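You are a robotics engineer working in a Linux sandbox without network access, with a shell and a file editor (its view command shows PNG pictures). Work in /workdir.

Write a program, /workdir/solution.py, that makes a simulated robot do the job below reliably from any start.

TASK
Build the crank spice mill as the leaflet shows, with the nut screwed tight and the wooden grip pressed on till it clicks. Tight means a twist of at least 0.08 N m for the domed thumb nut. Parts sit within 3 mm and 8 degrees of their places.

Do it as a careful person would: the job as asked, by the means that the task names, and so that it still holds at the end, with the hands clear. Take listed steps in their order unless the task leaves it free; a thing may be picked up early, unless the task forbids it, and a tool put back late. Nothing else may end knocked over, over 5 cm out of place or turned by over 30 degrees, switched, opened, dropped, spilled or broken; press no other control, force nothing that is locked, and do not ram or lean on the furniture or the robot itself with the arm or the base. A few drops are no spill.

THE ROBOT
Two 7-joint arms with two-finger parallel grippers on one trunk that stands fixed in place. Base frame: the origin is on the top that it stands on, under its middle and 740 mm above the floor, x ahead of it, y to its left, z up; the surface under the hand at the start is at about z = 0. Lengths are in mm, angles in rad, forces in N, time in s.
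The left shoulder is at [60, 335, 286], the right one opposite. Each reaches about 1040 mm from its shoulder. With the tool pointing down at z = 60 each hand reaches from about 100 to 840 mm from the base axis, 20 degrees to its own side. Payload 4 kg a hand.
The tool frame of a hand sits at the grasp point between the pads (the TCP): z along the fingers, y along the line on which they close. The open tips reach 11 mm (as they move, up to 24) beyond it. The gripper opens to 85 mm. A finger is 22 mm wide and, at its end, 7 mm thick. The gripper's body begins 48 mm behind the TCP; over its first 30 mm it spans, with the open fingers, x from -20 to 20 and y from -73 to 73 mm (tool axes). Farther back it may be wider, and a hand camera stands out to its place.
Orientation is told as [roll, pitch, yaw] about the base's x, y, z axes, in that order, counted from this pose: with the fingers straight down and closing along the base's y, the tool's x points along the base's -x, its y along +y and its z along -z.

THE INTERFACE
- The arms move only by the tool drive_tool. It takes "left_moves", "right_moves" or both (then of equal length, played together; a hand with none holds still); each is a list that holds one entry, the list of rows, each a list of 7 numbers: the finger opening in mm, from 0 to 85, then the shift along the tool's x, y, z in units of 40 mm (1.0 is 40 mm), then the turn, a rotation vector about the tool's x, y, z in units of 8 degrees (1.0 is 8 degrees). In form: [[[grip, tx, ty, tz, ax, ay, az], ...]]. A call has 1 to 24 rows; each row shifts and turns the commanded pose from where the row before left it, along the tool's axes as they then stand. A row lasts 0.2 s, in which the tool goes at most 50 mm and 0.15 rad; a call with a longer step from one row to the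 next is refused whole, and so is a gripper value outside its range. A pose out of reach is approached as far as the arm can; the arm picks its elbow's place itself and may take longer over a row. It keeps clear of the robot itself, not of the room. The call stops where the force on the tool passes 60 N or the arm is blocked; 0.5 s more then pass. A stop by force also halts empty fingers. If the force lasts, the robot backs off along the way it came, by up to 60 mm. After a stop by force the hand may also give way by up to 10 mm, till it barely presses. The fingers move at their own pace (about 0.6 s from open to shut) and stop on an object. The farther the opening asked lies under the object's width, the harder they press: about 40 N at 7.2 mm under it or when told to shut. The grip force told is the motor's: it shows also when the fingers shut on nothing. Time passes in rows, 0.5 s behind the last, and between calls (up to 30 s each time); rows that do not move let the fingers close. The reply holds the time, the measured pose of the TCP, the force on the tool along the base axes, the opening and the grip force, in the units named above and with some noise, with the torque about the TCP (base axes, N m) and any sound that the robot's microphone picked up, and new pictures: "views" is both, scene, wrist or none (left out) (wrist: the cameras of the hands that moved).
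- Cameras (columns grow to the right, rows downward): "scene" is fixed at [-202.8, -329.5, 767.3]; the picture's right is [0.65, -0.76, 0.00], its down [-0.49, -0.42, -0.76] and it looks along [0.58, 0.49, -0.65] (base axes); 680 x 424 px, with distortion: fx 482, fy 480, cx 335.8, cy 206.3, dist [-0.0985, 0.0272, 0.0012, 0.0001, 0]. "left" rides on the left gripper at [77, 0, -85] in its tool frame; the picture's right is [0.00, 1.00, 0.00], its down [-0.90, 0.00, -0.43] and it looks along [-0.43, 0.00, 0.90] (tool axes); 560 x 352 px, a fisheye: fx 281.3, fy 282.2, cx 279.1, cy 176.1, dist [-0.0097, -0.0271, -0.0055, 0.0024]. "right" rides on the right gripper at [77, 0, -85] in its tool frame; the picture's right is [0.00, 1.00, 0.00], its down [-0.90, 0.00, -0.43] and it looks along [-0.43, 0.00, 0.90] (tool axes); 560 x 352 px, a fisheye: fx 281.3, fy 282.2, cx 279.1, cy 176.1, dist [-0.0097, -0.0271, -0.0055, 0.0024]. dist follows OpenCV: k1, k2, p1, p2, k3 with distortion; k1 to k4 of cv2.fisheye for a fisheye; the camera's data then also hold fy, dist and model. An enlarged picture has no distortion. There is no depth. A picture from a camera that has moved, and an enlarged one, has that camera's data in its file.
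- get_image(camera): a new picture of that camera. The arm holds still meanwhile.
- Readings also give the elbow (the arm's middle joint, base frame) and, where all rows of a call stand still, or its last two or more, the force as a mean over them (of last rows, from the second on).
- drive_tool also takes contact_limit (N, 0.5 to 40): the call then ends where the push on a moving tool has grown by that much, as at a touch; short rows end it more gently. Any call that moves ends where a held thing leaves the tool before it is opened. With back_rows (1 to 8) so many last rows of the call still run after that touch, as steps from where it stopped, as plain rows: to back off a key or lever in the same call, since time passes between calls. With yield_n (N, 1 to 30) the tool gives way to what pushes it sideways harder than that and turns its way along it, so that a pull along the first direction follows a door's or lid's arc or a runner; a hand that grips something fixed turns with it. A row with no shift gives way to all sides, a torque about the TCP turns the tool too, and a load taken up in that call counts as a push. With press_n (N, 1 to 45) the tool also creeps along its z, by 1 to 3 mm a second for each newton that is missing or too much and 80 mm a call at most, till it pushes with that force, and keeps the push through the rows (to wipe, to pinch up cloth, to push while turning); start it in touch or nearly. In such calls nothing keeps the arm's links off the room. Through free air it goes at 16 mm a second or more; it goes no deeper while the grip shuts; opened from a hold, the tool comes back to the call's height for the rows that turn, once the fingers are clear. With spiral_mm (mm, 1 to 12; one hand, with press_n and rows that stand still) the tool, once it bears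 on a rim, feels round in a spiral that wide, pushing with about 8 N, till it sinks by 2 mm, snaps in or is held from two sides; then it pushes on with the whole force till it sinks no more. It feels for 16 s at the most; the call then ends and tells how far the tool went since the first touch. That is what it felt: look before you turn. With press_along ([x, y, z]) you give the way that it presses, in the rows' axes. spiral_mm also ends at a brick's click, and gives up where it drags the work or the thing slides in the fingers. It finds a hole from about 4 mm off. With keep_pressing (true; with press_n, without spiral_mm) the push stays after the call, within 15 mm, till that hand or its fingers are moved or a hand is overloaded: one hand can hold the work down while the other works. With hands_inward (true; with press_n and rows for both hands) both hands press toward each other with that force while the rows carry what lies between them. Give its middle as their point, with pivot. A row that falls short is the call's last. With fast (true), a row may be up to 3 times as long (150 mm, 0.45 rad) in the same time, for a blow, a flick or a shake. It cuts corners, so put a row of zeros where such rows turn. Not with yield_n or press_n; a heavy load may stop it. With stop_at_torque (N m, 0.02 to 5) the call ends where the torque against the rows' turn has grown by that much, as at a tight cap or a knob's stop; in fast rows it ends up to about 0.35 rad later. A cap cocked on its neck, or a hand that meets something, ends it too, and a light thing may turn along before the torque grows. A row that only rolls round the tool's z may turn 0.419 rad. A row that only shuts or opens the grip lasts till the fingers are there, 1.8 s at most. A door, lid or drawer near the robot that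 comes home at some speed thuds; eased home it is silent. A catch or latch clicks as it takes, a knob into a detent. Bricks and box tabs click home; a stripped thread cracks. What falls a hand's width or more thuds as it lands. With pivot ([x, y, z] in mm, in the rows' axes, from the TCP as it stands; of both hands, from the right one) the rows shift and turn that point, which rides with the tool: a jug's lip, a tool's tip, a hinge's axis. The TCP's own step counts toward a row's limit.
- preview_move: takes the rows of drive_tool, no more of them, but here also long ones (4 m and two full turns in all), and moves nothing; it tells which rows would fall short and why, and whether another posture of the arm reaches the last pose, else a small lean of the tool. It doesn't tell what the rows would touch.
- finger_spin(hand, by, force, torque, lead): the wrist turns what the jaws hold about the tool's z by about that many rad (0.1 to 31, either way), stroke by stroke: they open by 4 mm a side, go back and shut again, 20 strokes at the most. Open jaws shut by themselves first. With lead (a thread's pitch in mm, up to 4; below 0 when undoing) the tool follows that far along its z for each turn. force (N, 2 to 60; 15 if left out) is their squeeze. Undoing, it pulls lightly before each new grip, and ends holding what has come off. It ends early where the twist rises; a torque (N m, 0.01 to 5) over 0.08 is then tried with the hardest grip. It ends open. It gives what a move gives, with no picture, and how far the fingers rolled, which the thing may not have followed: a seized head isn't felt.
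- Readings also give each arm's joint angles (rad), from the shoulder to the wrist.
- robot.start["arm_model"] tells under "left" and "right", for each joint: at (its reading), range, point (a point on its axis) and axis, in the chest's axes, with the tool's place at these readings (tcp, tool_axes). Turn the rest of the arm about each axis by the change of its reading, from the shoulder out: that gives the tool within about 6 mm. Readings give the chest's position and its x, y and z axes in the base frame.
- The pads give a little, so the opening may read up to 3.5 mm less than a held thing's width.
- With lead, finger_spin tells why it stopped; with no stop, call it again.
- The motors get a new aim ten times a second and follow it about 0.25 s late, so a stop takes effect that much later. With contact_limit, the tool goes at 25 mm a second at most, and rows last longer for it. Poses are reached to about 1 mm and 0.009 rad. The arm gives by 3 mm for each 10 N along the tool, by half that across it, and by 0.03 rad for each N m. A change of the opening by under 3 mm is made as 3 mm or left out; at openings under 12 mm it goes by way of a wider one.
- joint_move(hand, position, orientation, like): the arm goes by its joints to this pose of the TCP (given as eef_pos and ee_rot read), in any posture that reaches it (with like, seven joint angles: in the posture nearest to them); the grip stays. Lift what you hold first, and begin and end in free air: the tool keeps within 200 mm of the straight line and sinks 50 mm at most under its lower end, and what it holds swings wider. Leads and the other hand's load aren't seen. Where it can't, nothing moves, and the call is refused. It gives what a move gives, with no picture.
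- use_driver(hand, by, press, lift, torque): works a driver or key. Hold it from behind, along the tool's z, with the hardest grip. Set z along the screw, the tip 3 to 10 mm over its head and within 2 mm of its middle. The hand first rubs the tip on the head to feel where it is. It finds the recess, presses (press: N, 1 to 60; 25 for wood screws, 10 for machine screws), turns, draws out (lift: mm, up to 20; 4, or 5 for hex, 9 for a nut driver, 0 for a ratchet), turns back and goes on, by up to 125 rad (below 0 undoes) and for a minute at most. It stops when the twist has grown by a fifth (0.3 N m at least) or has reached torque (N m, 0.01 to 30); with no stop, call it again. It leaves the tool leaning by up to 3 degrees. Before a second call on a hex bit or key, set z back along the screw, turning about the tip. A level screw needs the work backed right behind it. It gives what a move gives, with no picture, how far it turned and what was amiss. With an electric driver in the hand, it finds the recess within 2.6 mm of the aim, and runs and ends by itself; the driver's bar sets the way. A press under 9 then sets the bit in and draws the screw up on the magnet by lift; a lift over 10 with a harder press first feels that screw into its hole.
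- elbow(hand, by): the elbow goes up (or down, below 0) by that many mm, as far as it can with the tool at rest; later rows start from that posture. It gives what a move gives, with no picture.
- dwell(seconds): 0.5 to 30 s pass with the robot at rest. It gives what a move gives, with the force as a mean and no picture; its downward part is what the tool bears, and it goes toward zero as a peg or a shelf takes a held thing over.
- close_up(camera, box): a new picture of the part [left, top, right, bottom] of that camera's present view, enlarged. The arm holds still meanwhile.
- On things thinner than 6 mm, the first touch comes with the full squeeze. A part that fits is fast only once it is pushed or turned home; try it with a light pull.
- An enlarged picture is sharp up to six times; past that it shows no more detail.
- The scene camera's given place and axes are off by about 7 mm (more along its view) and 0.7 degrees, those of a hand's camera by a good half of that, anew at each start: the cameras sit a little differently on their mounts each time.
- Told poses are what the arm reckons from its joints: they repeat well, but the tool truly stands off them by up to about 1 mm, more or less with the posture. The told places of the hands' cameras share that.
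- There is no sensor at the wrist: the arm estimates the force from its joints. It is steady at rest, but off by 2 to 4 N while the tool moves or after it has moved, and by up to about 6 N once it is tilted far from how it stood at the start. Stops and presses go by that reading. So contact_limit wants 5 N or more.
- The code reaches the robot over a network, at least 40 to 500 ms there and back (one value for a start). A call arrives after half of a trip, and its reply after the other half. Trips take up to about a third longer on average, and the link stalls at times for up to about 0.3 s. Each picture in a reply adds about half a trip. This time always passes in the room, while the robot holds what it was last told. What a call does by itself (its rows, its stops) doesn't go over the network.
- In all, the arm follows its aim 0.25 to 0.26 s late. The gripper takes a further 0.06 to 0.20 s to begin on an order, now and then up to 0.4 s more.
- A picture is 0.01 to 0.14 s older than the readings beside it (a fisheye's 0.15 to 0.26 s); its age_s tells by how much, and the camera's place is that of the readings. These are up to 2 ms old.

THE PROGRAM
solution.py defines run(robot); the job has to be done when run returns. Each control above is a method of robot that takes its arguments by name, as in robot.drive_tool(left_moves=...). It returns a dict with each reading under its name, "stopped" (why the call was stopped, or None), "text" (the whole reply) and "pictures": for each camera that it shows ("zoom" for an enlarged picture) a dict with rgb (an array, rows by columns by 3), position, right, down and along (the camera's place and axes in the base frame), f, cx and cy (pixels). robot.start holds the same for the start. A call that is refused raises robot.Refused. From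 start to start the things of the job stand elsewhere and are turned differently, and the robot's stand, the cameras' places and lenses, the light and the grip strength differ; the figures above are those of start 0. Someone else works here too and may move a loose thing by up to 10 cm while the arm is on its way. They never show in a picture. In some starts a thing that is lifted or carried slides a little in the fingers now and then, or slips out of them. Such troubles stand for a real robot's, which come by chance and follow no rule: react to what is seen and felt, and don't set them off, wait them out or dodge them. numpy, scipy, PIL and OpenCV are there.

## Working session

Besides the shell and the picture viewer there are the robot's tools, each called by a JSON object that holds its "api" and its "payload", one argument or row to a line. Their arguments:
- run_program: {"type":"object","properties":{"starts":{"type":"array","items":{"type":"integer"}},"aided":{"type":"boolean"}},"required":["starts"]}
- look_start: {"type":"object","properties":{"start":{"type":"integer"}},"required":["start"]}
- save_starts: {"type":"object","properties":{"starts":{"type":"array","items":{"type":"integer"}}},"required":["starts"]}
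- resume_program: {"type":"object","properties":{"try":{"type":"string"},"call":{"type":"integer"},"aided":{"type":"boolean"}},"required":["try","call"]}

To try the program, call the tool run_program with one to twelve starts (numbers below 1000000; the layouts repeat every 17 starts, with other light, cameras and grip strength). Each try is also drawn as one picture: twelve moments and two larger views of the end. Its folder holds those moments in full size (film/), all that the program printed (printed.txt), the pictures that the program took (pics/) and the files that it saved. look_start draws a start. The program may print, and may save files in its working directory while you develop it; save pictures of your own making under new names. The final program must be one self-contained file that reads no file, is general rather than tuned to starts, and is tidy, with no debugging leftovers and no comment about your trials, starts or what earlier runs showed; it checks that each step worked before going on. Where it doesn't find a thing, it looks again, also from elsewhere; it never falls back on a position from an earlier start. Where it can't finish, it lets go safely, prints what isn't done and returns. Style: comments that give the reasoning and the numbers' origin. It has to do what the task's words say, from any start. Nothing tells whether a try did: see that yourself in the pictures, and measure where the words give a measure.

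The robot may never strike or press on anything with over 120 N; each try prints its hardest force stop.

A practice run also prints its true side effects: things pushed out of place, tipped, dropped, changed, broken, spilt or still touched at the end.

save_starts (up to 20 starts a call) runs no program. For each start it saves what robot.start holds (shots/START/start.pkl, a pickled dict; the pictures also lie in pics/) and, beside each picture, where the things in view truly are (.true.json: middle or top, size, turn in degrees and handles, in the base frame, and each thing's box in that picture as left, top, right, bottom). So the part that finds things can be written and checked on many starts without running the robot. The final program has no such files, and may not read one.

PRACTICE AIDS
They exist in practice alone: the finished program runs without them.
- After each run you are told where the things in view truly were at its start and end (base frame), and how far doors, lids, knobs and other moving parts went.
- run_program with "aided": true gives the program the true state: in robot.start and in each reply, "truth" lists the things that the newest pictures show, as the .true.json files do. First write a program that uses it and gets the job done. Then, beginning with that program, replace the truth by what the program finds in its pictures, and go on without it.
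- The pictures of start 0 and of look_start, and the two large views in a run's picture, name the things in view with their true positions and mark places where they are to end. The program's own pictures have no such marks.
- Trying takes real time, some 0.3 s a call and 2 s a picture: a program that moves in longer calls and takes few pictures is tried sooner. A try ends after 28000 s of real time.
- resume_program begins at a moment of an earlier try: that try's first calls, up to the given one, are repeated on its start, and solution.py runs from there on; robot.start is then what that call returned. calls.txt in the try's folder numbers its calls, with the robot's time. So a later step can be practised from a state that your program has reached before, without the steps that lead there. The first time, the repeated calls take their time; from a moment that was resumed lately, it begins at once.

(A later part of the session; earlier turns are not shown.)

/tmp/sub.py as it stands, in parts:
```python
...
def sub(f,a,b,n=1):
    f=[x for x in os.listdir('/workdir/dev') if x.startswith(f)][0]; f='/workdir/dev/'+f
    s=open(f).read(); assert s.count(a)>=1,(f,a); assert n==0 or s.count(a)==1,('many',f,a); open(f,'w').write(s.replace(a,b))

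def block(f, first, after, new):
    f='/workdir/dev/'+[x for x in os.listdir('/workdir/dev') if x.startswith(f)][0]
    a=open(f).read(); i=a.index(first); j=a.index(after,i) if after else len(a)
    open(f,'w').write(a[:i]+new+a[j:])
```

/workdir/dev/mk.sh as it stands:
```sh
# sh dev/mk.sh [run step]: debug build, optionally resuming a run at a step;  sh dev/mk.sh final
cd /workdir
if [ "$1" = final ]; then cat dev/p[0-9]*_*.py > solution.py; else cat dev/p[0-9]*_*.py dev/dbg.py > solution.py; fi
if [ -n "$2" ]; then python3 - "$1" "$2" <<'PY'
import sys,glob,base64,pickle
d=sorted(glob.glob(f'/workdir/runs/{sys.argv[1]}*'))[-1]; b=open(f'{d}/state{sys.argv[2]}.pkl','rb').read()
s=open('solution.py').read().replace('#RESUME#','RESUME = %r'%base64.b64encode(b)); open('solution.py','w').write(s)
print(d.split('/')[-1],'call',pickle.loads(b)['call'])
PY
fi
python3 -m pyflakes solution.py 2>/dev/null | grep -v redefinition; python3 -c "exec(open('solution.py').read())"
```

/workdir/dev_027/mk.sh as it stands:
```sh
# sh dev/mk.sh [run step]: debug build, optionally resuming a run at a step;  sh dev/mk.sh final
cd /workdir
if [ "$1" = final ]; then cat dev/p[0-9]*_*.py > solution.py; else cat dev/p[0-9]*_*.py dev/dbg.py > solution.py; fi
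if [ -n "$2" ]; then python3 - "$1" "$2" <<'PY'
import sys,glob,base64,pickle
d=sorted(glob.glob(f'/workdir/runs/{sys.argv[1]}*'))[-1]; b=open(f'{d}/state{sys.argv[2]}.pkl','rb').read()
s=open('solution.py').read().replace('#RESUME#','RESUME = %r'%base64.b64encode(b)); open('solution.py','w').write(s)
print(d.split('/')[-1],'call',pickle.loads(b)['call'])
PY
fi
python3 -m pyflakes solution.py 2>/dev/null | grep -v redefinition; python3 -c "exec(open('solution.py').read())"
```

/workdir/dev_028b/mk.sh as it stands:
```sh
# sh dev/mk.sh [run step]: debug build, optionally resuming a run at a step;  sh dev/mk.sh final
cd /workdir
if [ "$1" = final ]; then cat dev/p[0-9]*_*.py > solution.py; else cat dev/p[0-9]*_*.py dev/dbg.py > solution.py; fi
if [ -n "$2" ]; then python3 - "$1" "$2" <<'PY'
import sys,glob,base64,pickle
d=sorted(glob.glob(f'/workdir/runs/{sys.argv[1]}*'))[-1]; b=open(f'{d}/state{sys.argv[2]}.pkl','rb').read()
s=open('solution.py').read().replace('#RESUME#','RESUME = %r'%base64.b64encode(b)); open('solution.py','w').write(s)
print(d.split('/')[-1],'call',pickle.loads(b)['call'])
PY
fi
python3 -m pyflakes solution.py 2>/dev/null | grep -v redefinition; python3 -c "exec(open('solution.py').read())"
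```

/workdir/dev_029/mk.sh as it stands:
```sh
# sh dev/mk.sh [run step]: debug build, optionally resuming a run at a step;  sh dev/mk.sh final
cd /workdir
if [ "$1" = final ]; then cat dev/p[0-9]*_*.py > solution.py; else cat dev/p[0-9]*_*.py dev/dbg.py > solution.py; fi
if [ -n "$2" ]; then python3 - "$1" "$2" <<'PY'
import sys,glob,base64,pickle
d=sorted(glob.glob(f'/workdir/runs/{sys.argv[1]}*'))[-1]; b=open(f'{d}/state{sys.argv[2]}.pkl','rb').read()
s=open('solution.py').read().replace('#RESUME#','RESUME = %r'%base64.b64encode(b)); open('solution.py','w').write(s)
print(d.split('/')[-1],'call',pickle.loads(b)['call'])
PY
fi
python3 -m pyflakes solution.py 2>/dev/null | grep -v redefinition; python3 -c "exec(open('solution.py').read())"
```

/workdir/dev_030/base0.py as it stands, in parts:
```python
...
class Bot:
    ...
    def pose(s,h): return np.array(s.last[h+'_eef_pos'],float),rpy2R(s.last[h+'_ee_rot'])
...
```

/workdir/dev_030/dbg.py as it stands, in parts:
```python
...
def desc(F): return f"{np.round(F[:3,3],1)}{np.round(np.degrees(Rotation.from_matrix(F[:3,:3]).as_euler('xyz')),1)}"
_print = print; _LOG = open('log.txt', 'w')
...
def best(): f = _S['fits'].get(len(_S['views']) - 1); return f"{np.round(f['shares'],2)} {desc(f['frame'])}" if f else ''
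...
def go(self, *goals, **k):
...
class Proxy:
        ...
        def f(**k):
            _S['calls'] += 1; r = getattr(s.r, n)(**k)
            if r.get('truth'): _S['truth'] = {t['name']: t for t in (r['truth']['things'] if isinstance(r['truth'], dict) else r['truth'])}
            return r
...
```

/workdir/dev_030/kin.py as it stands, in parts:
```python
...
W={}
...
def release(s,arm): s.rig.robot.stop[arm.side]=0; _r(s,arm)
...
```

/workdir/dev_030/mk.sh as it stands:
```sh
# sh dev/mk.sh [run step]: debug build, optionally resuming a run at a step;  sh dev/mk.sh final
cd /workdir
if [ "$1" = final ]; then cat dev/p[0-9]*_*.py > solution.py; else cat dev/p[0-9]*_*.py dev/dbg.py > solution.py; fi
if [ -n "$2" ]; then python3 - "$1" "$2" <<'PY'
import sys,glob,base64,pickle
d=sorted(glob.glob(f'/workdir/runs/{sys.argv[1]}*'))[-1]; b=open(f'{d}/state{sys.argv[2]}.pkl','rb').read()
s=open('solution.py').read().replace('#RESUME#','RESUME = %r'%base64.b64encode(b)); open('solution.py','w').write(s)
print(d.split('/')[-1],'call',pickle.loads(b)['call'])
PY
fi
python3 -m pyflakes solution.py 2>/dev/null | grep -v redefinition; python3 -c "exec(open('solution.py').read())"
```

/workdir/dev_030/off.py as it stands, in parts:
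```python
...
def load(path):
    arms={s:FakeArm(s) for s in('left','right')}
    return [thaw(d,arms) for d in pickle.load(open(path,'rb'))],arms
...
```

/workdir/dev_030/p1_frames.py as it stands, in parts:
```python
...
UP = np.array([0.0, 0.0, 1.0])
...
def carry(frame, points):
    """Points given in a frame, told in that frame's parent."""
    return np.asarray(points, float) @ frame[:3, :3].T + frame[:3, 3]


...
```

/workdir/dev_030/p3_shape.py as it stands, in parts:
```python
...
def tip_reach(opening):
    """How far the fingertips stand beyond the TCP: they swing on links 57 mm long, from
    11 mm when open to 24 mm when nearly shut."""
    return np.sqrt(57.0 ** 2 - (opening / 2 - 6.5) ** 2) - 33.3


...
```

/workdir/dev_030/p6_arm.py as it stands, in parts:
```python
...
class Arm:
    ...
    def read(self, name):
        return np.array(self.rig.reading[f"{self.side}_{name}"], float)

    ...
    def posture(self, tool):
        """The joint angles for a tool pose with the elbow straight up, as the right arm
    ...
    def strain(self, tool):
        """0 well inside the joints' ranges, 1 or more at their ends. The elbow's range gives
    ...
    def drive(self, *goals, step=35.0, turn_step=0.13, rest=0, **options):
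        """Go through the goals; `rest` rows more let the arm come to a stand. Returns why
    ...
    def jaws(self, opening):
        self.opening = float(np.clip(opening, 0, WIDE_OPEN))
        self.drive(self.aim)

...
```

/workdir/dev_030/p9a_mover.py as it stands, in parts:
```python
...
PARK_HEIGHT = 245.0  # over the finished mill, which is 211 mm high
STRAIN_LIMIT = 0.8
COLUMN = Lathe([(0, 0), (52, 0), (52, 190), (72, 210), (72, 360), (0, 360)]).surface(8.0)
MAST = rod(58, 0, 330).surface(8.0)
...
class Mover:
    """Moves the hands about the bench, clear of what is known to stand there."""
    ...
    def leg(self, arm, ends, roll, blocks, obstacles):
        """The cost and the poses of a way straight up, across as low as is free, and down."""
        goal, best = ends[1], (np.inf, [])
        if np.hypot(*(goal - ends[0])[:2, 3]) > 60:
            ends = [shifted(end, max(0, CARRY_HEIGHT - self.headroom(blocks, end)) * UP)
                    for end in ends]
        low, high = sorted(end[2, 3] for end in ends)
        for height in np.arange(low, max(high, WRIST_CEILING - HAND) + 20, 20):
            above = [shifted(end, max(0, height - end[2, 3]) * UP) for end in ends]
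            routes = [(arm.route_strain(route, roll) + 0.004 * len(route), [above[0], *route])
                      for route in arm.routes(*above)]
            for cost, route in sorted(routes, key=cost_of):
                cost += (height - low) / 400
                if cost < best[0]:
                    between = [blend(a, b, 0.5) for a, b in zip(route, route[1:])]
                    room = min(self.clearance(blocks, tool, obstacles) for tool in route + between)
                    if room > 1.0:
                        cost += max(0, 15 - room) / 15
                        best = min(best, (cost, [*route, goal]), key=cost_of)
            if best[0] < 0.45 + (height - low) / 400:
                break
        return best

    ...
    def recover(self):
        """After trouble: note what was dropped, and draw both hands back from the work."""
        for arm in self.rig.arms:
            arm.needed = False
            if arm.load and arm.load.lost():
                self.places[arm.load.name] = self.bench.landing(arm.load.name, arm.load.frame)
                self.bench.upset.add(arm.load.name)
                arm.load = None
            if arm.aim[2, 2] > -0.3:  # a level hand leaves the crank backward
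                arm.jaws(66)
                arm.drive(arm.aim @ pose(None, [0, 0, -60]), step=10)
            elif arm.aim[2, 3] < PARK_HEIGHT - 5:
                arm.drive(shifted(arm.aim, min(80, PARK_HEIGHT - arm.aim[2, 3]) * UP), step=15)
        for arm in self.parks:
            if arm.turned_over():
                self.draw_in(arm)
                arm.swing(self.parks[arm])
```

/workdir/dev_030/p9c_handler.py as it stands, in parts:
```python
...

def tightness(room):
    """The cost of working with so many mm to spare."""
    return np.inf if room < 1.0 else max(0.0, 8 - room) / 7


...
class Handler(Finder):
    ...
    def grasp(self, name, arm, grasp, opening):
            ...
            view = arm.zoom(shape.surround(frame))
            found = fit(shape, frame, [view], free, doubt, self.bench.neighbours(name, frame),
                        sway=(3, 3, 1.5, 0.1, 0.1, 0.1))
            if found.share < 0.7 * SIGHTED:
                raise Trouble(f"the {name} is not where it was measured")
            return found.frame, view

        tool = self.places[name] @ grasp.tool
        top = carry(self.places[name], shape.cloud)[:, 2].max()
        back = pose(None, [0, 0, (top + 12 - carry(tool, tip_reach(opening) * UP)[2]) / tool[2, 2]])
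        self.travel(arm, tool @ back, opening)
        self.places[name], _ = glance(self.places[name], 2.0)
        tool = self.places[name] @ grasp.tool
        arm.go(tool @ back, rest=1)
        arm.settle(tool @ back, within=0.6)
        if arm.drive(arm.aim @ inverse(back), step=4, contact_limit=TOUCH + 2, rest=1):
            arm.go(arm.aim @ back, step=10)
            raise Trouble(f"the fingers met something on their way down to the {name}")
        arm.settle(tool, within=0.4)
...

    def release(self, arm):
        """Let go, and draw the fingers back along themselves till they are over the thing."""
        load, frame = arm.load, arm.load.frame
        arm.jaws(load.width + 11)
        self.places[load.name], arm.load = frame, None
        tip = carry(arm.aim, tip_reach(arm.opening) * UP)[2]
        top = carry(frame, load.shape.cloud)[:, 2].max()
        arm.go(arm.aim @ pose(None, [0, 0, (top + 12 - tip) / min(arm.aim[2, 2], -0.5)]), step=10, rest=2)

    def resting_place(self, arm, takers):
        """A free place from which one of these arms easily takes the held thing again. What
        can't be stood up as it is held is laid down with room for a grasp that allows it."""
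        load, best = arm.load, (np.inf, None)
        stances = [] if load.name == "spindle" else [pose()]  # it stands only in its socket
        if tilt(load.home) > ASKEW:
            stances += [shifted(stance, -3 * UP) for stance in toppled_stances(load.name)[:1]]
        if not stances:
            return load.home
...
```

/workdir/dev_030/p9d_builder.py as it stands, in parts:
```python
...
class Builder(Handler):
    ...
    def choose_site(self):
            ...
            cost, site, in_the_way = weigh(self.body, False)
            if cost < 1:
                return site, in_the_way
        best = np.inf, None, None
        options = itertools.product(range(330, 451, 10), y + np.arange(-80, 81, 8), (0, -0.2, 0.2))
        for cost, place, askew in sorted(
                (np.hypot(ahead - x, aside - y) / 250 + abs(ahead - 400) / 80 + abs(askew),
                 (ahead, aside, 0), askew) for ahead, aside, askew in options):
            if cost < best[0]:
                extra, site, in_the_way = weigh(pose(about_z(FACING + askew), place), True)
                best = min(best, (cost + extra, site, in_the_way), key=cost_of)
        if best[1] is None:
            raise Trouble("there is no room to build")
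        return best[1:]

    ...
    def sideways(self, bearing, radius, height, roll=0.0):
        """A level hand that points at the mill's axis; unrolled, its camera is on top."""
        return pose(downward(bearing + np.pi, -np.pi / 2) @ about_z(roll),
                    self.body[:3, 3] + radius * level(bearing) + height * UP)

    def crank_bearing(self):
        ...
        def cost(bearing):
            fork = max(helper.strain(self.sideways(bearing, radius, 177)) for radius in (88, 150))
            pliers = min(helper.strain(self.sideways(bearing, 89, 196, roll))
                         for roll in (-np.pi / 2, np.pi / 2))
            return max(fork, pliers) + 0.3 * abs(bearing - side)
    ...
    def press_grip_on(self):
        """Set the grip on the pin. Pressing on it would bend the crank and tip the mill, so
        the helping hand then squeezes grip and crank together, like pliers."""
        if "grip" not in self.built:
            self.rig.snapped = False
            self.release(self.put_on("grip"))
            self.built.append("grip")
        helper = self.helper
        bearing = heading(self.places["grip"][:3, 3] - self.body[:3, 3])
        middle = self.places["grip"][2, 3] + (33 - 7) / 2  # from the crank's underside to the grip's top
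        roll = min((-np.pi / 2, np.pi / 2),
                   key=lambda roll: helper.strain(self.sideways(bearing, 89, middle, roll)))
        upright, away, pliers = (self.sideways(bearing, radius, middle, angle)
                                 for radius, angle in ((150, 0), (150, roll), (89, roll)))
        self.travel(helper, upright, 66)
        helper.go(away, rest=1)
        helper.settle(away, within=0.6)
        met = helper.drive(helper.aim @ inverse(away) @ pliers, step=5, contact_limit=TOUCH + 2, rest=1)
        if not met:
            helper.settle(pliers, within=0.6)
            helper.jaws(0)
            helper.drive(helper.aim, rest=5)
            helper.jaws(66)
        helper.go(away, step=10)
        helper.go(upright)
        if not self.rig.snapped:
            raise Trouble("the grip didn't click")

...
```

```bash
cd /workdir; sh dev/mk.sh; export OMP_NUM_THREADS=1; cat > /tmp/k6.py <<'EOF'
"""k4 with route printing"""
src=open('/tmp/k4.py').read()
head,tail=src.split('for s in map(int')
exec(head)
_fw=Mover.find_way
def find_way(s,arm,goal,blocks):
    try: way=_fw(s,arm,goal,blocks)
    except Trouble: _print('  NOWAY',W['step'],arm.side,desc(arm.aim),'->',desc(goal),arm.read('joint angles').round(1),arm.posture(goal)[0].round(1),round(arm.strain(goal),2),arm.load and arm.load.name,[f.name for f in traceback.extract_stack()[-7:-2]]); raise
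    m=max(map(arm.strain,way))
    if m>1: _print('  way',W['step'],arm.side,desc(arm.aim),'->',desc(goal),arm.posture(goal)[0].round(1),'strain',round(arm.strain(goal),2),round(m,2),len(way),arm.load and arm.load.name,[f.name for f in traceback.extract_stack()[-7:-2]])
    return way
Mover.find_way=find_way
exec('for s in map(int'+tail)
EOF
(timeout 550 python3 /tmp/k6.py 1 > /tmp/o1.txt 2>&1 &) ; timeout 550 python3 /tmp/k6.py 3 > /tmp/o3.txt 2>&1; sleep 5; cut -c1-330 /tmp/o1.txt | head -30; cut -c1-330 /tmp/o3.txt | head -30
```

```text
  NOWAY hopper left [243.46 -40.62 194.23] [180.   -68.75 -30.  ] -> [221.75 -96.31 144.05] [180.     0.   -67.47] [ 1.9  0.7 -0.   2.6  1.8  1.2  3.1] [-1.2  0.5  0.   1.7  0.   0.9  0. ] 0.0 None ['locate', 'inspect', 'look', 'face', 'travel']
  NOWAY hopper left [243.46 -40.62 245.  ] [180.   -68.75 -30.  ] -> [221.75 -96.31 144.05] [180.     0.   -67.47] [ 1.9  0.4 -0.   2.5  1.7  1.2  3.3] [-1.2  0.5  0.   1.7  0.   0.9  0. ] 0.0 None ['locate', 'inspect', 'look', 'face', 'travel']
  NOWAY hopper left [243.46 -40.62 245.  ] [180.   -68.75 -30.  ] -> [221.75 -96.31 144.05] [180.     0.   -67.47] [ 1.9  0.4 -0.   2.5  1.7  1.2  3.3] [-1.2  0.5  0.   1.7  0.   0.9  0. ] 0.0 None ['locate', 'inspect', 'look', 'face', 'travel']
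  NOWAY hopper left [243.46 -40.62 245.  ] [180.   -68.75 -30.  ] -> [221.75 -96.31 144.05] [180.     0.   -67.47] [ 1.9  0.4 -0.   2.5  1.7  1.2  3.3] [-1.2  0.5  0.   1.7  0.   0.9  0. ] 0.0 None ['locate', 'inspect', 'look', 'face', 'travel']
  NOWAY hopper left [243.46 -40.62 245.  ] [180.   -68.75 -30.  ] -> [221.75 -96.31 144.05] [180.     0.   -67.47] [ 1.9  0.4 -0.   2.5  1.7  1.2  3.3] [-1.2  0.5  0.   1.7  0.   0.9  0. ] 0.0 None ['locate', 'inspect', 'look', 'face', 'travel']
  NOWAY <__main__.Ar left [243.46 -40.62 245.  ] [180.   -68.75 -30.  ] -> [296.64 560.   245.  ] [180.     0.    44.18] [ 1.9  0.4 -0.   2.5  1.7  1.2  3.3] [ 0.8  0.1  0.   1.9  0.   1.1 -0. ] 0.37 None ['dry', 'finish', 'attempt', 'attempt', 'park']
  NOWAY <__main__.Ar left [243.46 -40.62 245.  ] [180.   -68.75 -30.  ] -> [296.64 560.   245.  ] [180.     0.    44.18] [ 1.9  0.4 -0.   2.5  1.7  1.2  3.3] [ 0.8  0.1  0.   1.9  0.   1.1 -0. ] 0.37 None ['dry', 'finish', 'attempt', 'attempt', 'park']
  NOWAY <__main__.Ar left [243.46 -40.62 245.  ] [180.   -68.75 -30.  ] -> [296.64 560.   245.  ] [180.     0.    44.18] [ 1.9  0.4 -0.   2.5  1.7  1.2  3.3] [ 0.8  0.1  0.   1.9  0.   1.1 -0. ] 0.37 None ['dry', 'finish', 'attempt', 'attempt', 'park']
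  NOWAY <__main__.Ar left [243.46 -40.62 245.  ] [180.   -68.75 -30.  ] -> [296.64 560.   245.  ] [180.     0.    44.18] [ 1.9  0.4 -0.   2.5  1.7  1.2  3.3] [ 0.8  0.1  0.   1.9  0.   1.1 -0. ] 0.37 None ['dry', 'finish', 'attempt', 'attempt', 'park']
  NOWAY <__main__.Ar left [243.46 -40.62 245.  ] [180.   -68.75 -30.  ] -> [296.64 560.   245.  ] [180.     0.    44.18] [ 1.9  0.4 -0.   2.5  1.7  1.2  3.3] [ 0.8  0.1  0.   1.9  0.   1.1 -0. ] 0.37 None ['dry', 'finish', 'attempt', 'attempt', 'park']
3 UNDONE put the hopper on 236s calls 180 t 518 worst (1.76, 'left', 'hopper', [243.0, -41.0, 245.0], [-1.9, 0.4, 0.0, 2.5, -1.7, 1.2, -3.3], 246) 
     body:l draw:l |[ 236. -185.]h-173 ring:l ring:r0.7 ring:l |[509. -27.]h77 spin:l0.5 |[ 240. -141.]h-166 
     ! hopper: trouble: the left hand has no free way @find_way<find_way<cross<travel 
     ! <__main__.Ar: trouble: the left hand has no free way @find_way<find_way<cross<park
```

```bash
cd /workdir; cut -c1-330 /tmp/o1.txt | head -20; echo ----; cut -c1-330 /tmp/o3.txt | head -4; pgrep -af k6
```

```text
  NOWAY hopper left [ 211.65 -101.    123.83] [180.    89.95 180.  ] -> [296.64 560.   245.  ] [180.     0.    44.18] [ 1.9  1.2 -0.   1.7  1.2  1.6  0.2] [ 0.8  0.1  0.   1.9  0.   1.1 -0. ] 0.36 None ['inspect', 'look', 'face', 'travel', 'park']
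  NOWAY hopper left [ 151.65 -101.    123.88] [180.    89.95 180.  ] -> [296.64 560.   245.  ] [180.     0.    44.18] [ 2.   1.2 -0.   1.6  1.1  1.7  0.2] [ 0.8  0.1  0.   1.9  0.   1.1 -0. ] 0.36 None ['inspect', 'look', 'face', 'travel', 'park']
  NOWAY hopper left [  91.65 -101.    123.93] [180.    89.95 180.  ] -> [296.64 560.   245.  ] [180.     0.    44.18] [ 2.1  1.3 -0.   1.5  1.   1.8  0.3] [ 0.8  0.1  0.   1.9  0.   1.1 -0. ] 0.36 None ['inspect', 'look', 'face', 'travel', 'park']
  NOWAY hopper left [  31.65 -101.    123.97] [180.    89.95 180.  ] -> [296.64 560.   245.  ] [180.     0.    44.18] [ 2.2  1.3 -0.   1.4  1.   1.9  0.4] [ 0.8  0.1  0.   1.9  0.   1.1 -0. ] 0.36 None ['inspect', 'look', 'face', 'travel', 'park']
  NOWAY hopper left [ -28.35 -101.    124.02] [180.    89.95 180.  ] -> [296.64 560.   245.  ] [180.     0.    44.18] [ 2.3  1.3 -0.   1.2  0.9  2.   0.5] [ 0.8  0.1  0.   1.9  0.   1.1 -0. ] 0.36 None ['inspect', 'look', 'face', 'travel', 'park']
  way <__main__.Ar left [ -88.35 -101.    124.07] [180.    89.95 180.  ] -> [296.64 560.   245.  ] [180.     0.    44.18] [ 0.8  0.1  0.   1.9  0.   1.1 -0. ] strain 0.36 2.81 40 None ['dry', 'finish', 'attempt', 'attempt', 'park']
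1 UNDONE put the hopper on 261s calls 192 t 571 worst (2.87, 'left', '<__main__.Ar', [-350.0, 191.0, 185.0], [3.1, 1.1, 0.0, 1.0, -0.5, 2.0, -0.5], 648) 
     body:l draw:r |[364. 124.]h52 ring:l0.4 ring:r0.7 ring:l |[213. -87.]h166 spin:l |[220. -30.]h-52 
     ! hopper: trouble: the left hand has no free way @find_way<find_way<cross<park
----
  NOWAY hopper left [243.46 -40.62 194.23] [180.   -68.75 -30.  ] -> [221.75 -96.31 144.05] [180.     0.   -67.47] [ 1.9  0.7 -0.   2.6  1.8  1.2  3.1] [-1.2  0.5  0.   1.7  0.   0.9  0. ] 0.0 None ['locate', 'inspect', 'look', 'face', 'travel']
  NOWAY hopper left [243.46 -40.62 245.  ] [180.   -68.75 -30.  ] -> [221.75 -96.31 144.05] [180.     0.   -67.47] [ 1.9  0.4 -0.   2.5  1.7  1.2  3.3] [-1.2  0.5  0.   1.7  0.   0.9  0. ] 0.0 None ['locate', 'inspect', 'look', 'face', 'travel']
  NOWAY hopper left [243.46 -40.62 245.  ] [180.   -68.75 -30.  ] -> [221.75 -96.31 144.05] [180.     0.   -67.47] [ 1.9  0.4 -0.   2.5  1.7  1.2  3.3] [-1.2  0.5  0.   1.7  0.   0.9  0. ] 0.0 None ['locate', 'inspect', 'look', 'face', 'travel']
  NOWAY hopper left [243.46 -40.62 245.  ] [180.   -68.75 -30.  ] -> [221.75 -96.31 144.05] [180.     0.   -67.47] [ 1.9  0.4 -0.   2.5  1.7  1.2  3.3] [-1.2  0.5  0.   1.7  0.   0.9  0. ] 0.0 None ['locate', 'inspect', 'look', 'face', 'travel']
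```

```bash
cd /workdir; python3 - <<'EOF'
exec(open('/tmp/sub.py').read())
block('p9c', '    def release(self, arm):', '    def resting_place', '''    def release(self, arm):
        """Let go, and draw the fingers back along themselves till they are clear of the thing."""
        load, frame = arm.load, arm.load.frame
        arm.jaws(load.width + 11)
        self.places[load.name], arm.load = frame, None
        arm.go(arm.aim @ retreat(arm.aim, arm.opening, carry(frame, load.shape.cloud)),
               step=10, rest=2)

''')
sub('p9c', '''def tightness(room):''', '''def retreat(tool, opening, points):
    """The step back along the fingers that puts their tips 12 mm over these points, or so far
    short of them."""
    beyond = points - carry(tool, tip_reach(opening) * UP)
    over = (12 + beyond[:, 2].max()) / max(-tool[2, 2], 0.01)
    return pose(None, -min(over, 12 - np.min(beyond @ tool[:3, 2])) * UP)


def tightness(room):''')
sub('p9c', '''        top = carry(self.places[name], shape.cloud)[:, 2].max()
        back = pose(None, [0, 0, (top + 12 - carry(tool, tip_reach(opening) * UP)[2]) / tool[2, 2]])
''', '''        back = retreat(tool, opening, carry(self.places[name], shape.cloud))
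''')
sub('p9a', '''            if arm.aim[2, 2] > -0.3:  # a level hand leaves the crank backward
                arm.jaws(66)
                arm.drive(arm.aim @ pose(None, [0, 0, -60]), step=10)
            elif arm.aim[2, 3] < PARK_HEIGHT - 5:
''', '''            if not arm.load and arm.aim[2, 2] > -0.3:  # a level hand leaves the crank backward
                within = FORK_CLEAR - np.hypot(*(arm.aim - self.places["body"])[:2, 3])
                if within > 5:
                    arm.jaws(66)
                    arm.drive(arm.aim @ pose(None, -min(within, 60) * UP), step=10)
            elif arm.aim[2, 3] < PARK_HEIGHT - 5:
''')
sub('p9a', '''STRAIN_LIMIT = 0.8
''', '''FORK_CLEAR = 150.0  # so far from the mill's axis, a level hand's tips are clear of the crank
STRAIN_LIMIT = 0.8
''')
sub('p9a', '''        low, high = sorted(end[2, 3] for end in ends)
''', '''        low, high = sorted(end[2, 3] for end in ends)
        # Past a strain of 1.2 the arm falls short or turns over.
        limit = max(1.2, *(arm.strain(end) + 0.1 for end in ends))
''')
sub('p9a', '''                if cost < best[0]:
                    between''', '''                if cost < best[0] and max(map(arm.strain, route)) < limit:
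                    between''')
sub('p9d', '''for radius in (88, 150))
            pliers''', '''
                       for radius in (88, FORK_CLEAR))
            pliers'''.replace('\n','\n',1))
sub('p9d', 'helper.strain(self.sideways(bearing, radius, 177)) \n', 'helper.strain(self.sideways(bearing, radius, 177))\n')
sub('p9d', 'for radius in (88, 150))\n        try', 'for radius in (88, FORK_CLEAR))\n        try')
sub('p9d', '''        upright, away, pliers = (self.sideways(bearing, radius, middle, angle)
                                 for radius, angle in ((150, 0), (150, roll), (89, roll)))
''', '''        upright, away, pliers = (self.sideways(bearing, radius, middle, angle) for radius, angle
                                 in ((FORK_CLEAR, 0), (FORK_CLEAR, roll), (89, roll)))
''')
EOF
sh dev/mk.sh; export OMP_NUM_THREADS=1; cat dev/off.py; (timeout 570 python3 /tmp/k6.py 1 > /tmp/o1.txt 2>&1 &) ; timeout 560 python3 /tmp/k6.py 3 > /tmp/o3.txt 2>&1; sleep 5; cut -c1-330 /tmp/o1.txt | head -12; echo; cut -c1-330 /tmp/o3.txt | head -12
```

```text
"""offline helpers"""
import sys,pickle,os,time,glob,json,types
sys.path.insert(0,'/workdir/dev')
from mont import mont
for _f in sorted(glob.glob('/workdir/dev/p[0-9]*_*.py')): exec(compile(open(_f).read(),_f,'exec'))
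np.set_printoptions(suppress=True,precision=2,linewidth=200)
class FakeArm:
    def __init__(s,side): s.side=side; s.mount=NOMINAL_MOUNT.copy()
def thaw(d,arms):
    rgb=cv2.imdecode(np.frombuffer(d['png'],np.uint8),1); t=d['told']
    pic=dict(rgb=rgb,f=d['focal'][0],fy=d['focal'][1],cx=d['centre'][0],cy=d['centre'][1],model=d['lens'],dist=d['dist'],right=t[:3,0],down=t[:3,1],along=t[:3,2],position=t[:3,3])
    a=arms.get(d['side'])
    if a: a.pose=d['tool']; a.width=d['opening']
    v=View(pic,a); v.tag=d['tag']; v.side=d['side']; v.used_mount=d['mount']; return v
def load(path):
    arms={s:FakeArm(s) for s in('left','right')}
    return [thaw(d,arms) for d in pickle.load(open(path,'rb'))],arms
def overlay(v,shape,frame,others=(),gamma=.7,im=None,col=(0,255,0)):
    if im is None: im=np.uint8(255*(v.rgb[:,:,::-1]/255.)**gamma).copy()
    p,d=visible_edges(shape,frame,v,others)
    for q in v.project(p): cv2.circle(im,tuple(np.int32(q*16)),14,col,-1,cv2.LINE_AA,4)
    return im
def section(v,frame,rr,zz,s=12,gamma=.7,step=5):
    """picture warped onto the plane through the frame's z axis that faces the camera (or a given heading)"""
    e=carry(inverse(frame),v.camera[:3,3]); side=level(heading(e)+np.pi/2)
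    return plane(v,frame,np.zeros(3),side,UP,(-rr,rr),zz,s,gamma,step)
def plane(v,frame,o,a,b,ar,br,s=12,gamma=.7,step=5):
    A,B=np.meshgrid(np.arange(ar[0],ar[1],1/s),np.arange(br[1],br[0],-1/s))
    im=sample(v.rgb,v.project(carry(frame,np.array(o)+A[...,None]*np.array(a)+B[...,None]*np.array(b))))[:,:,::-1]
    im=np.uint8(255*(im/255.)**gamma).copy()
    for x in range(int(np.ceil(ar[0]/step)*step),int(ar[1]),step):
        c=int(round((x-ar[0])*s)); im[::3,c]=(0,255,0) if x%(2*step) else (255,255,0)
        if x%(2*step)==0: cv2.putText(im,str(x),(c+2,12),0,.42,(0,0,255),1)
    for y in range(int(np.ceil(br[0]/step)*step),int(br[1]),step):
        r=min(im.shape[0]-1,int(round((br[1]-y)*s))); im[r,::3]=(0,255,0) if y%(2*step) else (255,255,0)
        if y%(2*step)==0: cv2.putText(im,str(y),(2,r-2),0,.42,(0,0,255),1)
    return im
def hcat(ims):
    h=max(i.shape[0] for i in ims); return np.hstack([np.pad(i,((0,h-i.shape[0]),(0,4),(0,0))) for i in ims])
def vcat(ims):
    w=max(i.shape[1] for i in ims); return np.vstack([np.pad(i,((0,4),(0,w-i.shape[1]),(0,0))) for i in ims])
def desc(F): return f"{F[:3,3]} {np.degrees(Rotation.from_matrix(F[:3,:3]).as_euler('xyz'))}"
def load2(run):
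    V,arms=load(sorted(glob.glob(f'/workdir/runs/{run}*'))[-1]+'/D.pkl')
    for v in V:
        if v.arm: v.arm.mount=v.used_mount
    return V,arms
NAMES={'body':'mill body','drawer':'grounds drawer','ring burr':'ring burr','spindle':'burr spindle','hopper':'brass hopper','cover':'hopper cover','collar':'spacer collar','setting ring':'setting ring','crank':'crank arm','nut':'domed thumb nut','grip':'crank grip','burr tray':'burr tray','crank tray':'crank tray','leaflet':'leaflet'}
def true_frame(name,t):
    R=about_z(np.radians(t['yaw'])); sh=SHAPES[name]
    return pose(R,np.array(t['centre'])-R@sh.middle)
def survey_data(s):
    d=glob.glob(f'/workdir/runs/0[12]*_start{s}')[0]; V,arms=load(d+'/D.pkl'); T=pickle.load(open(d+'/T.pkl','rb'))
    from layouts import truths
    T={**{k:v for k,v in truths(s%17).items()},**T}
    return V,arms,{n:T[k] for n,k in NAMES.items()}
def calibrated(s):
    V,arms,T=survey_data(s); M=pickle.load(open('/workdir/dev/M.pkl','rb'))[s]
    for k,a in arms.items(): a.mount=M[k]
    return V,arms,T
1 UNDONE put the collar on 82s calls 255 t 765 worst (0.81, 'right', 'collar', [338.0, -238.0, 249.0], [0.3, 0.0, 0.0, 2.0, 0.0, 1.1, 0.0], 400) 
     body:l draw:r |[364. 124.]h52 ring:l0.4 ring:r0.7 ring:l |[213. -87.]h166 spin:l |[220. -30.]h-52 hopp:r0.8 hopp:r cove:r0.4 |[ 390. -221.]h-57 
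     ! collar: trouble: no hand can get at the collar @blocker<pick<fetch<fetch

3 UNDONE screw the nut tight 153s calls 381 t 1087 worst (1.42, 'left', 'hopper', [348.0, -101.0, 181.0], [-1.4, 0.7, 0.0, 2.4, -2.2, 1.2, 3.1], 289) 
     body:l draw:l |[ 236. -185.]h-173 ring:l ring:r0.7 ring:l |[509. -27.]h77 spin:l0.5 |[ 240. -141.]h-166 hopp:l0.9 hopp:r cove:r |[ 369. -278.]h-92 coll:r0.7 coll:l |[ 354. -334.]h-163 sett:r sett:r0.7 sett:l cran:r |[ 495. -100.]h-91 
     ! screw_nut_on: trouble: no hand can get at the nut @blocker<pick<fetch<fetch
```

{"api": "run_program", "payload": {
  "starts": [52,58,59,62,54,56,60,65],
  "aided": true
}}

```text
start 52: the program ran to its end; ended at 1325 s after 596 calls; force stops 0; side effects: none; picture: runs/030_start52/film.png
truly, at the start (base frame, mm): mill body middle [353.0, -101.0, 43.0], turned 40.0 degrees; grounds drawer middle [254.0, 119.0, 24.0], turned -97.0 degrees; ring burr middle [266.0, 237.0, 19.0], turned -159.0 degrees; burr spindle middle [433.0, 96.0, 78.0], turned -97.0 degrees; brass hopper middle [376.0, 204.0, 29.0], turned -97.0 degrees; hopper cover middle [240.0, -328.0, 17.0], turned -86.0 degrees; spacer collar middle [343.0, -296.0, 10.0], turned -86.0 degrees; setting ring middle [347.0, -350.0, 9.0], turned -86.0 degrees; crank arm middle [448.0, -292.0, 20.0], turned -96.0 degrees; domed thumb nut middle [352.0, -408.0, 14.0], turned -86.0 degrees; crank grip middle [223.0, -413.0, 21.0], turned 115.0 degrees; crank tray middle [322.0, -352.0, 7.0], turned -86.0 degrees; leaflet middle [640.0, -128.0, 133.0], turned -88.0 degrees; leaflet middle [634.0, -90.0, 793.0], turned -90.0 degrees; burr tray middle [340.0, 159.0, 8.0], turned -97.0 degrees
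truly, at the end (base frame, mm): mill body middle [404.0, -99.0, 43.0], turned -90.0 degrees; grounds drawer middle [384.0, -99.0, 32.0], turned -90.0 degrees; ring burr middle [404.0, -100.0, 83.0], turned 172.0 degrees; burr spindle middle [404.0, -100.0, 125.0], turned -3.0 degrees; brass hopper middle [404.0, -99.0, 111.0], turned -157.0 degrees; hopper cover middle [404.0, -100.0, 143.0], turned -71.0 degrees; spacer collar middle [404.0, -101.0, 163.0], turned 45.0 degrees; setting ring middle [404.0, -101.0, 174.0], turned -152.0 degrees; crank arm middle [403.0, -140.0, 187.0], turned -92.0 degrees; domed thumb nut middle [404.0, -101.0, 197.0], turned 26.0 degrees; crank grip middle [401.0, -180.0, 194.0], turned -26.0 degrees; crank tray middle [322.0, -352.0, 7.0], turned -86.0 degrees
the mill is built

start 58: the program ran to its end; ended at 1625 s after 677 calls; force stops 0; side effects: none; picture: runs/030_start58/film.png
truly, at the start (base frame, mm): mill body middle [397.0, 95.0, 43.0], turned -125.0 degrees; grounds drawer middle [296.0, 332.0, 24.0], turned 176.0 degrees; ring burr middle [168.0, 340.0, 15.0], turned -129.0 degrees; burr spindle middle [476.0, 280.0, 78.0], turned -90.0 degrees; brass hopper middle [406.0, 380.0, 29.0], turned -90.0 degrees; hopper cover middle [296.0, -105.0, 17.0], turned -90.0 degrees; spacer collar middle [401.0, -80.0, 10.0], turned -90.0 degrees; setting ring middle [401.0, -135.0, 9.0], turned -90.0 degrees; crank arm middle [404.0, -51.0, 20.0], turned -169.0 degrees; domed thumb nut middle [401.0, -193.0, 14.0], turned -90.0 degrees; crank grip middle [142.0, -188.0, 17.0], turned -144.0 degrees; burr tray middle [376.0, 330.0, 8.0], turned -90.0 degrees; crank tray middle [376.0, -135.0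, 7.0], turned -90.0 degrees; leaflet middle [645.0, 96.0, 133.0], turned -89.0 degrees
truly, at the end (base frame, mm): mill body middle [404.0, 96.0, 43.0], turned -91.0 degrees; grounds drawer middle [384.0, 95.0, 32.0], turned -91.0 degrees; ring burr middle [404.0, 96.0, 83.0], turned 154.0 degrees; brass hopper middle [404.0, 96.0, 111.0], turned 44.0 degrees; hopper cover middle [404.0, 96.0, 143.0], turned -16.0 degrees; setting ring middle [404.0, 95.0, 174.0], turned -34.0 degrees; crank arm middle [404.0, 56.0, 187.0], turned -92.0 degrees; domed thumb nut middle [405.0, 95.0, 197.0], turned -139.0 degrees; crank grip middle [403.0, 16.0, 194.0], turned 126.0 degrees; burr tray middle [376.0, 330.0, 8.0], turned -90.0 degrees; crank tray middle [376.0, -135.0, 7.0], turned -90.0 degrees
trouble: the ring burr catches 17.1 mm over its seat
trouble: the ring burr catches 16.5 mm over its seat
trouble: the hopper is not where it was measured
the hopper is not where it was
the mill is built

start 59: the program ran to its end; ended at 1463 s after 652 calls; force stops 0; side effects: none; picture: runs/030_start59/film.png
truly, at the start (base frame, mm): mill body middle [345.0, 169.0, 43.0], turned 67.0 degrees; grounds drawer middle [296.0, 380.0, 24.0], turned -90.0 degrees; ring burr middle [186.0, 423.0, 15.0], turned -162.0 degrees; burr spindle middle [476.0, 380.0, 78.0], turned -90.0 degrees; brass hopper middle [406.0, 480.0, 29.0], turned -90.0 degrees; hopper cover middle [296.0, -5.0, 17.0], turned -90.0 degrees; spacer collar middle [401.0, 20.0, 10.0], turned -90.0 degrees; setting ring middle [401.0, -35.0, 9.0], turned -90.0 degrees; crank arm middle [495.0, -104.0, 24.0], turned -116.0 degrees; domed thumb nut middle [401.0, -93.0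, 14.0], turned -90.0 degrees; crank grip middle [187.0, -123.0, 17.0], turned 171.0 degrees; crank tray middle [376.0, -35.0, 7.0], turned -90.0 degrees; burr tray middle [376.0, 430.0, 8.0], turned -90.0 degrees; leaflet middle [644.0, 204.0, 133.0], turned -90.0 degrees
truly, at the end (base frame, mm): mill body middle [405.0, 170.0, 43.0], turned -91.0 degrees; grounds drawer middle [385.0, 171.0, 32.0], turned -91.0 degrees; ring burr middle [405.0, 171.0, 83.0], turned -146.0 degrees; burr spindle middle [405.0, 170.0, 125.0], turned -1.0 degrees; brass hopper middle [406.0, 171.0, 111.0], turned -118.0 degrees; hopper cover middle [405.0, 170.0, 143.0], turned -135.0 degrees; spacer collar middle [405.0, 170.0, 162.0], turned -12.0 degrees; setting ring middle [405.0, 170.0, 174.0], turned 48.0 degrees; crank arm middle [405.0, 131.0, 187.0], turned -91.0 degrees; domed thumb nut middle [405.0, 170.0, 197.0], turned 15.0 degrees; crank grip middle [404.0, 90.0, 194.0], turned 163.0 degrees; burr tray middle [376.0, 430.0, 8.0], turned -90.0 degrees; crank tray middle [376.0, -35.0, 7.0], turned -90.0 degrees
trouble: the crank catches 5.2 mm over its seat
the mill is built

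start 62: the program ran to its end; ended at 1394 s after 682 calls; force stops 0; side effects: none; picture: runs/030_start62/film.png
truly, at the start (base frame, mm): mill body middle [371.0, 91.0, 43.0], turned 79.0 degrees; grounds drawer middle [197.0, 282.0, 24.0], turned -97.0 degrees; ring burr middle [199.0, 387.0, 19.0], turned -97.0 degrees; burr spindle middle [375.0, 260.0, 78.0], turned -97.0 degrees; brass hopper middle [318.0, 367.0, 29.0], turned -97.0 degrees; hopper cover middle [234.0, -135.0, 17.0], turned -166.0 degrees; spacer collar middle [351.0, -130.0, 10.0], turned -90.0 degrees; setting ring middle [351.0, -185.0, 9.0], turned -90.0 degrees; crank arm middle [366.0, -70.0, 12.0], turned -5.0 degrees; domed thumb nut middle [351.0, -243.0, 14.0], turned -90.0 degrees; crank grip middle [156.0, -237.0, 17.0], turned 105.0 degrees; crank tray middle [326.0, -185.0, 7.0], turned -90.0 degrees; burr tray middle [282.0, 321.0, 8.0], turned -97.0 degrees; leaflet middle [586.0, 40.0, 133.0], turned -90.0 degrees
truly, at the end (base frame, mm): mill body middle [392.0, 92.0, 43.0], turned -90.0 degrees; grounds drawer middle [372.0, 92.0, 32.0], turned -90.0 degrees; ring burr middle [391.0, 92.0, 83.0], turned -128.0 degrees; burr spindle middle [391.0, 91.0, 125.0], turned 92.0 degrees; brass hopper middle [391.0, 92.0, 111.0], turned -143.0 degrees; hopper cover middle [391.0, 91.0, 143.0], turned -30.0 degrees; spacer collar middle [391.0, 91.0, 163.0], turned 41.0 degrees; setting ring middle [391.0, 90.0, 174.0], turned -26.0 degrees; crank arm middle [393.0, 51.0, 187.0], turned -88.0 degrees; domed thumb nut middle [391.0, 90.0, 198.0], turned 29.0 degrees; crank grip middle [394.0, 11.0, 193.0], turned -113.0 degrees; crank tray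 middle [326.0, -185.0, 7.0], turned -90.0 degrees; burr tray middle [282.0, 321.0, 8.0], turned -97.0 degrees
trouble: the drawer is not where it was measured
the drawer is not where it was
the mill is built

start 54: the program ran to its end; ended at 1362 s after 604 calls; force stops 0; side effects: none; picture: runs/030_start54/film.png
truly, at the start (base frame, mm): mill body middle [440.0, -131.0, 43.0], turned -73.0 degrees; grounds drawer middle [251.0, 50.0, 24.0], turned -93.0 degrees; ring burr middle [247.0, 155.0, 19.0], turned -93.0 degrees; burr spindle middle [431.0, 39.0, 78.0], turned -93.0 degrees; brass hopper middle [367.0, 143.0, 29.0], turned -93.0 degrees; hopper cover middle [305.0, -312.0, 17.0], turned -36.0 degrees; spacer collar middle [401.0, -280.0, 10.0], turned -90.0 degrees; setting ring middle [401.0, -335.0, 9.0], turned -90.0 degrees; crank arm middle [489.0, -314.0, 25.0], turned -84.0 degrees; domed thumb nut middle [401.0, -393.0, 14.0], turned -90.0 degrees; crank grip middle [207.0, -342.0, 17.0], turned -165.0 degrees; crank tray middle [376.0, -335.0, 7.0], turned -90.0 degrees; leaflet middle [636.0, -110.0, 133.0], turned -90.0 degrees; burr tray middle [334.0, 95.0, 8.0], turned -93.0 degrees
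truly, at the end (base frame, mm): mill body middle [401.0, -129.0, 43.0], turned -91.0 degrees; grounds drawer middle [381.0, -128.0, 32.0], turned -91.0 degrees; ring burr middle [401.0, -130.0, 83.0], turned -153.0 degrees; burr spindle middle [401.0, -129.0, 125.0], turned -2.0 degrees; brass hopper middle [401.0, -129.0, 111.0], turned -109.0 degrees; hopper cover middle [401.0, -129.0, 143.0], turned -51.0 degrees; setting ring middle [401.0, -129.0, 174.0], turned 46.0 degrees; crank arm middle [401.0, -168.0, 187.0], turned -91.0 degrees; domed thumb nut middle [401.0, -129.0, 197.0], turned -126.0 degrees; crank grip middle [400.0, -209.0, 194.0], turned -23.0 degrees; crank tray middle [376.0, -335.0, 7.0], turned -90.0 degrees
the setting ring is not where it was
the mill is built

start 56: the program ran to its end; ended at 314 s after 142 calls; force stops 0; side effects: none; picture: runs/030_start56/film.png
truly, at the start (base frame, mm): mill body middle [291.0, 194.0, 43.0], turned -159.0 degrees; grounds drawer middle [196.0, 380.0, 24.0], turned -90.0 degrees; ring burr middle [4.0, 473.0, 15.0], turned 4.0 degrees; burr spindle middle [376.0, 380.0, 78.0], turned -90.0 degrees; brass hopper middle [306.0, 480.0, 29.0], turned -90.0 degrees; hopper cover middle [196.0, -5.0, 17.0], turned -90.0 degrees; spacer collar middle [301.0, 20.0, 10.0], turned -90.0 degrees; setting ring middle [301.0, -35.0, 9.0], turned -90.0 degrees; crank arm middle [233.0, 80.0, 14.0], turned 178.0 degrees; domed thumb nut middle [301.0, -93.0, 14.0], turned -90.0 degrees; crank grip middle [108.0, 6.0, 17.0], turned 131.0 degrees; crank tray middle [276.0, -35.0, 7.0], turned -90.0 degrees; leaflet middle [542.0, 194.0, 133.0], turned -91.0 degrees; burr tray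 middle [276.0, 430.0, 8.0], turned -90.0 degrees
truly, at the end (base frame, mm): mill body middle [340.0, 194.0, 43.0], turned -91.0 degrees; grounds drawer middle [196.0, 380.0, 24.0], turned -90.0 degrees; ring burr middle [4.0, 473.0, 15.0], turned 4.0 degrees; burr spindle middle [376.0, 380.0, 78.0], turned -90.0 degrees; brass hopper middle [306.0, 480.0, 29.0], turned -90.0 degrees; hopper cover middle [196.0, -5.0, 17.0], turned -90.0 degrees; spacer collar middle [301.0, 20.0, 10.0], turned -90.0 degrees; setting ring middle [301.0, -35.0, 9.0], turned -90.0 degrees; crank arm middle [233.0, 80.0, 14.0], turned 178.0 degrees; domed thumb nut middle [301.0, -93.0, 14.0], turned -90.0 degrees; crank grip middle [108.0, 6.0, 17.0], turned 131.0 degrees; burr tray middle [276.0, 430.0, 8.0], turned -90.0 degrees; crank tray middle [276.0, -35.0, 7.0], turned -90.0 degrees
trouble: no hand can get at the drawer
trouble: no hand can get at the drawer
trouble: no hand can get at the drawer
trouble: no hand can get at the drawer
trouble: no hand can get at the drawer
not done: slide the drawer in; put the ring burr on; put the spindle on; put the hopper on; put the cover on;

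start 60: the program ran to its end; ended at 1372 s after 646 calls; force stops 0; side effects: none; picture: runs/030_start60/film.png
truly, at the start (base frame, mm): mill body middle [376.0, -83.0, 43.0], turned -9.0 degrees; grounds drawer middle [296.0, 80.0, 24.0], turned -90.0 degrees; ring burr middle [134.0, 55.0, 15.0], turned 151.0 degrees; burr spindle middle [476.0, 80.0, 78.0], turned -90.0 degrees; brass hopper middle [406.0, 180.0, 29.0], turned -90.0 degrees; hopper cover middle [257.0, -305.0, 17.0], turned -89.0 degrees; spacer collar middle [362.0, -278.0, 10.0], turned -89.0 degrees; setting ring middle [363.0, -333.0, 9.0], turned -89.0 degrees; crank arm middle [499.0, -379.0, 22.0], turned 10.0 degrees; domed thumb nut middle [364.0, -391.0, 14.0], turned -89.0 degrees; crank grip middle [249.0, -407.0, 21.0], turned -79.0 degrees; leaflet middle [636.0, -110.0, 133.0], turned -90.0 degrees; crank tray middle [338.0, -334.0, 7.0], turned -89.0 degrees; burr tray middle [376.0, 130.0, 8.0], turned -90.0 degrees
truly, at the end (base frame, mm): mill body middle [402.0, -90.0, 43.0], turned -90.0 degrees; grounds drawer middle [382.0, -90.0, 32.0], turned -90.0 degrees; ring burr middle [402.0, -90.0, 83.0], turned 76.0 degrees; burr spindle middle [402.0, -90.0, 125.0], turned 170.0 degrees; brass hopper middle [402.0, -90.0, 111.0], turned -135.0 degrees; hopper cover middle [401.0, -91.0, 143.0], turned -150.0 degrees; spacer collar middle [401.0, -91.0, 162.0], turned -18.0 degrees; setting ring middle [401.0, -92.0, 173.0], turned -170.0 degrees; crank arm middle [408.0, -53.0, 188.0], turned 80.0 degrees; domed thumb nut middle [401.0, -92.0, 198.0], turned -156.0 degrees; crank grip middle [187.0, -151.0, 14.0], turned -104.0 degrees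; crank tray middle [338.0, -334.0, 7.0], turned -89.0 degrees
trouble: the grip didn't click
trouble: the grip didn't click
trouble: the grip didn't click
trouble: the grip didn't click
trouble: the grip didn't click
not done: press the grip on; point the crank

start 65: the program ran to its end; ended at 1394 s after 596 calls; force stops 0; side effects: none; picture: runs/030_start65/film.png
truly, at the start (base frame, mm): mill body middle [365.0, -110.0, 43.0], turned -91.0 degrees; grounds drawer middle [259.0, 101.0, 24.0], turned -89.0 degrees; ring burr middle [241.0, 227.0, 19.0], turned -96.0 degrees; burr spindle middle [450.0, 67.0, 78.0], turned -95.0 degrees; brass hopper middle [390.0, 173.0, 29.0], turned -95.0 degrees; hopper cover middle [303.0, -336.0, 17.0], turned 101.0 degrees; spacer collar middle [401.0, -280.0, 10.0], turned -90.0 degrees; setting ring middle [401.0, -335.0, 9.0], turned -90.0 degrees; crank arm middle [397.0, -433.0, 24.0], turned 1.0 degrees; domed thumb nut middle [401.0, -393.0, 14.0], turned -90.0 degrees; crank grip middle [170.0, -342.0, 17.0], turned -121.0 degrees; crank tray middle [376.0, -335.0, 7.0], turned -90.0 degrees; leaflet middle [636.0, -110.0, 133.0], turned -90.0 degrees; burr tray middle [355.0, 126.0, 8.0], turned -95.0 degrees
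truly, at the end (base frame, mm): mill body middle [402.0, -108.0, 43.0], turned -91.0 degrees; grounds drawer middle [383.0, -107.0, 32.0], turned -91.0 degrees; ring burr middle [402.0, -107.0, 83.0], turned -170.0 degrees; burr spindle middle [402.0, -108.0, 125.0], turned 178.0 degrees; brass hopper middle [402.0, -108.0, 111.0], turned -124.0 degrees; hopper cover middle [402.0, -108.0, 143.0], turned 176.0 degrees; setting ring middle [402.0, -109.0, 174.0], turned 44.0 degrees; crank arm middle [401.0, -148.0, 187.0], turned -92.0 degrees; domed thumb nut middle [402.0, -109.0, 197.0], turned -118.0 degrees; crank grip middle [399.0, -188.0, 194.0], turned -178.0 degrees; crank tray middle [376.0, -335.0, 7.0], turned -90.0 degrees
the mill is built
```

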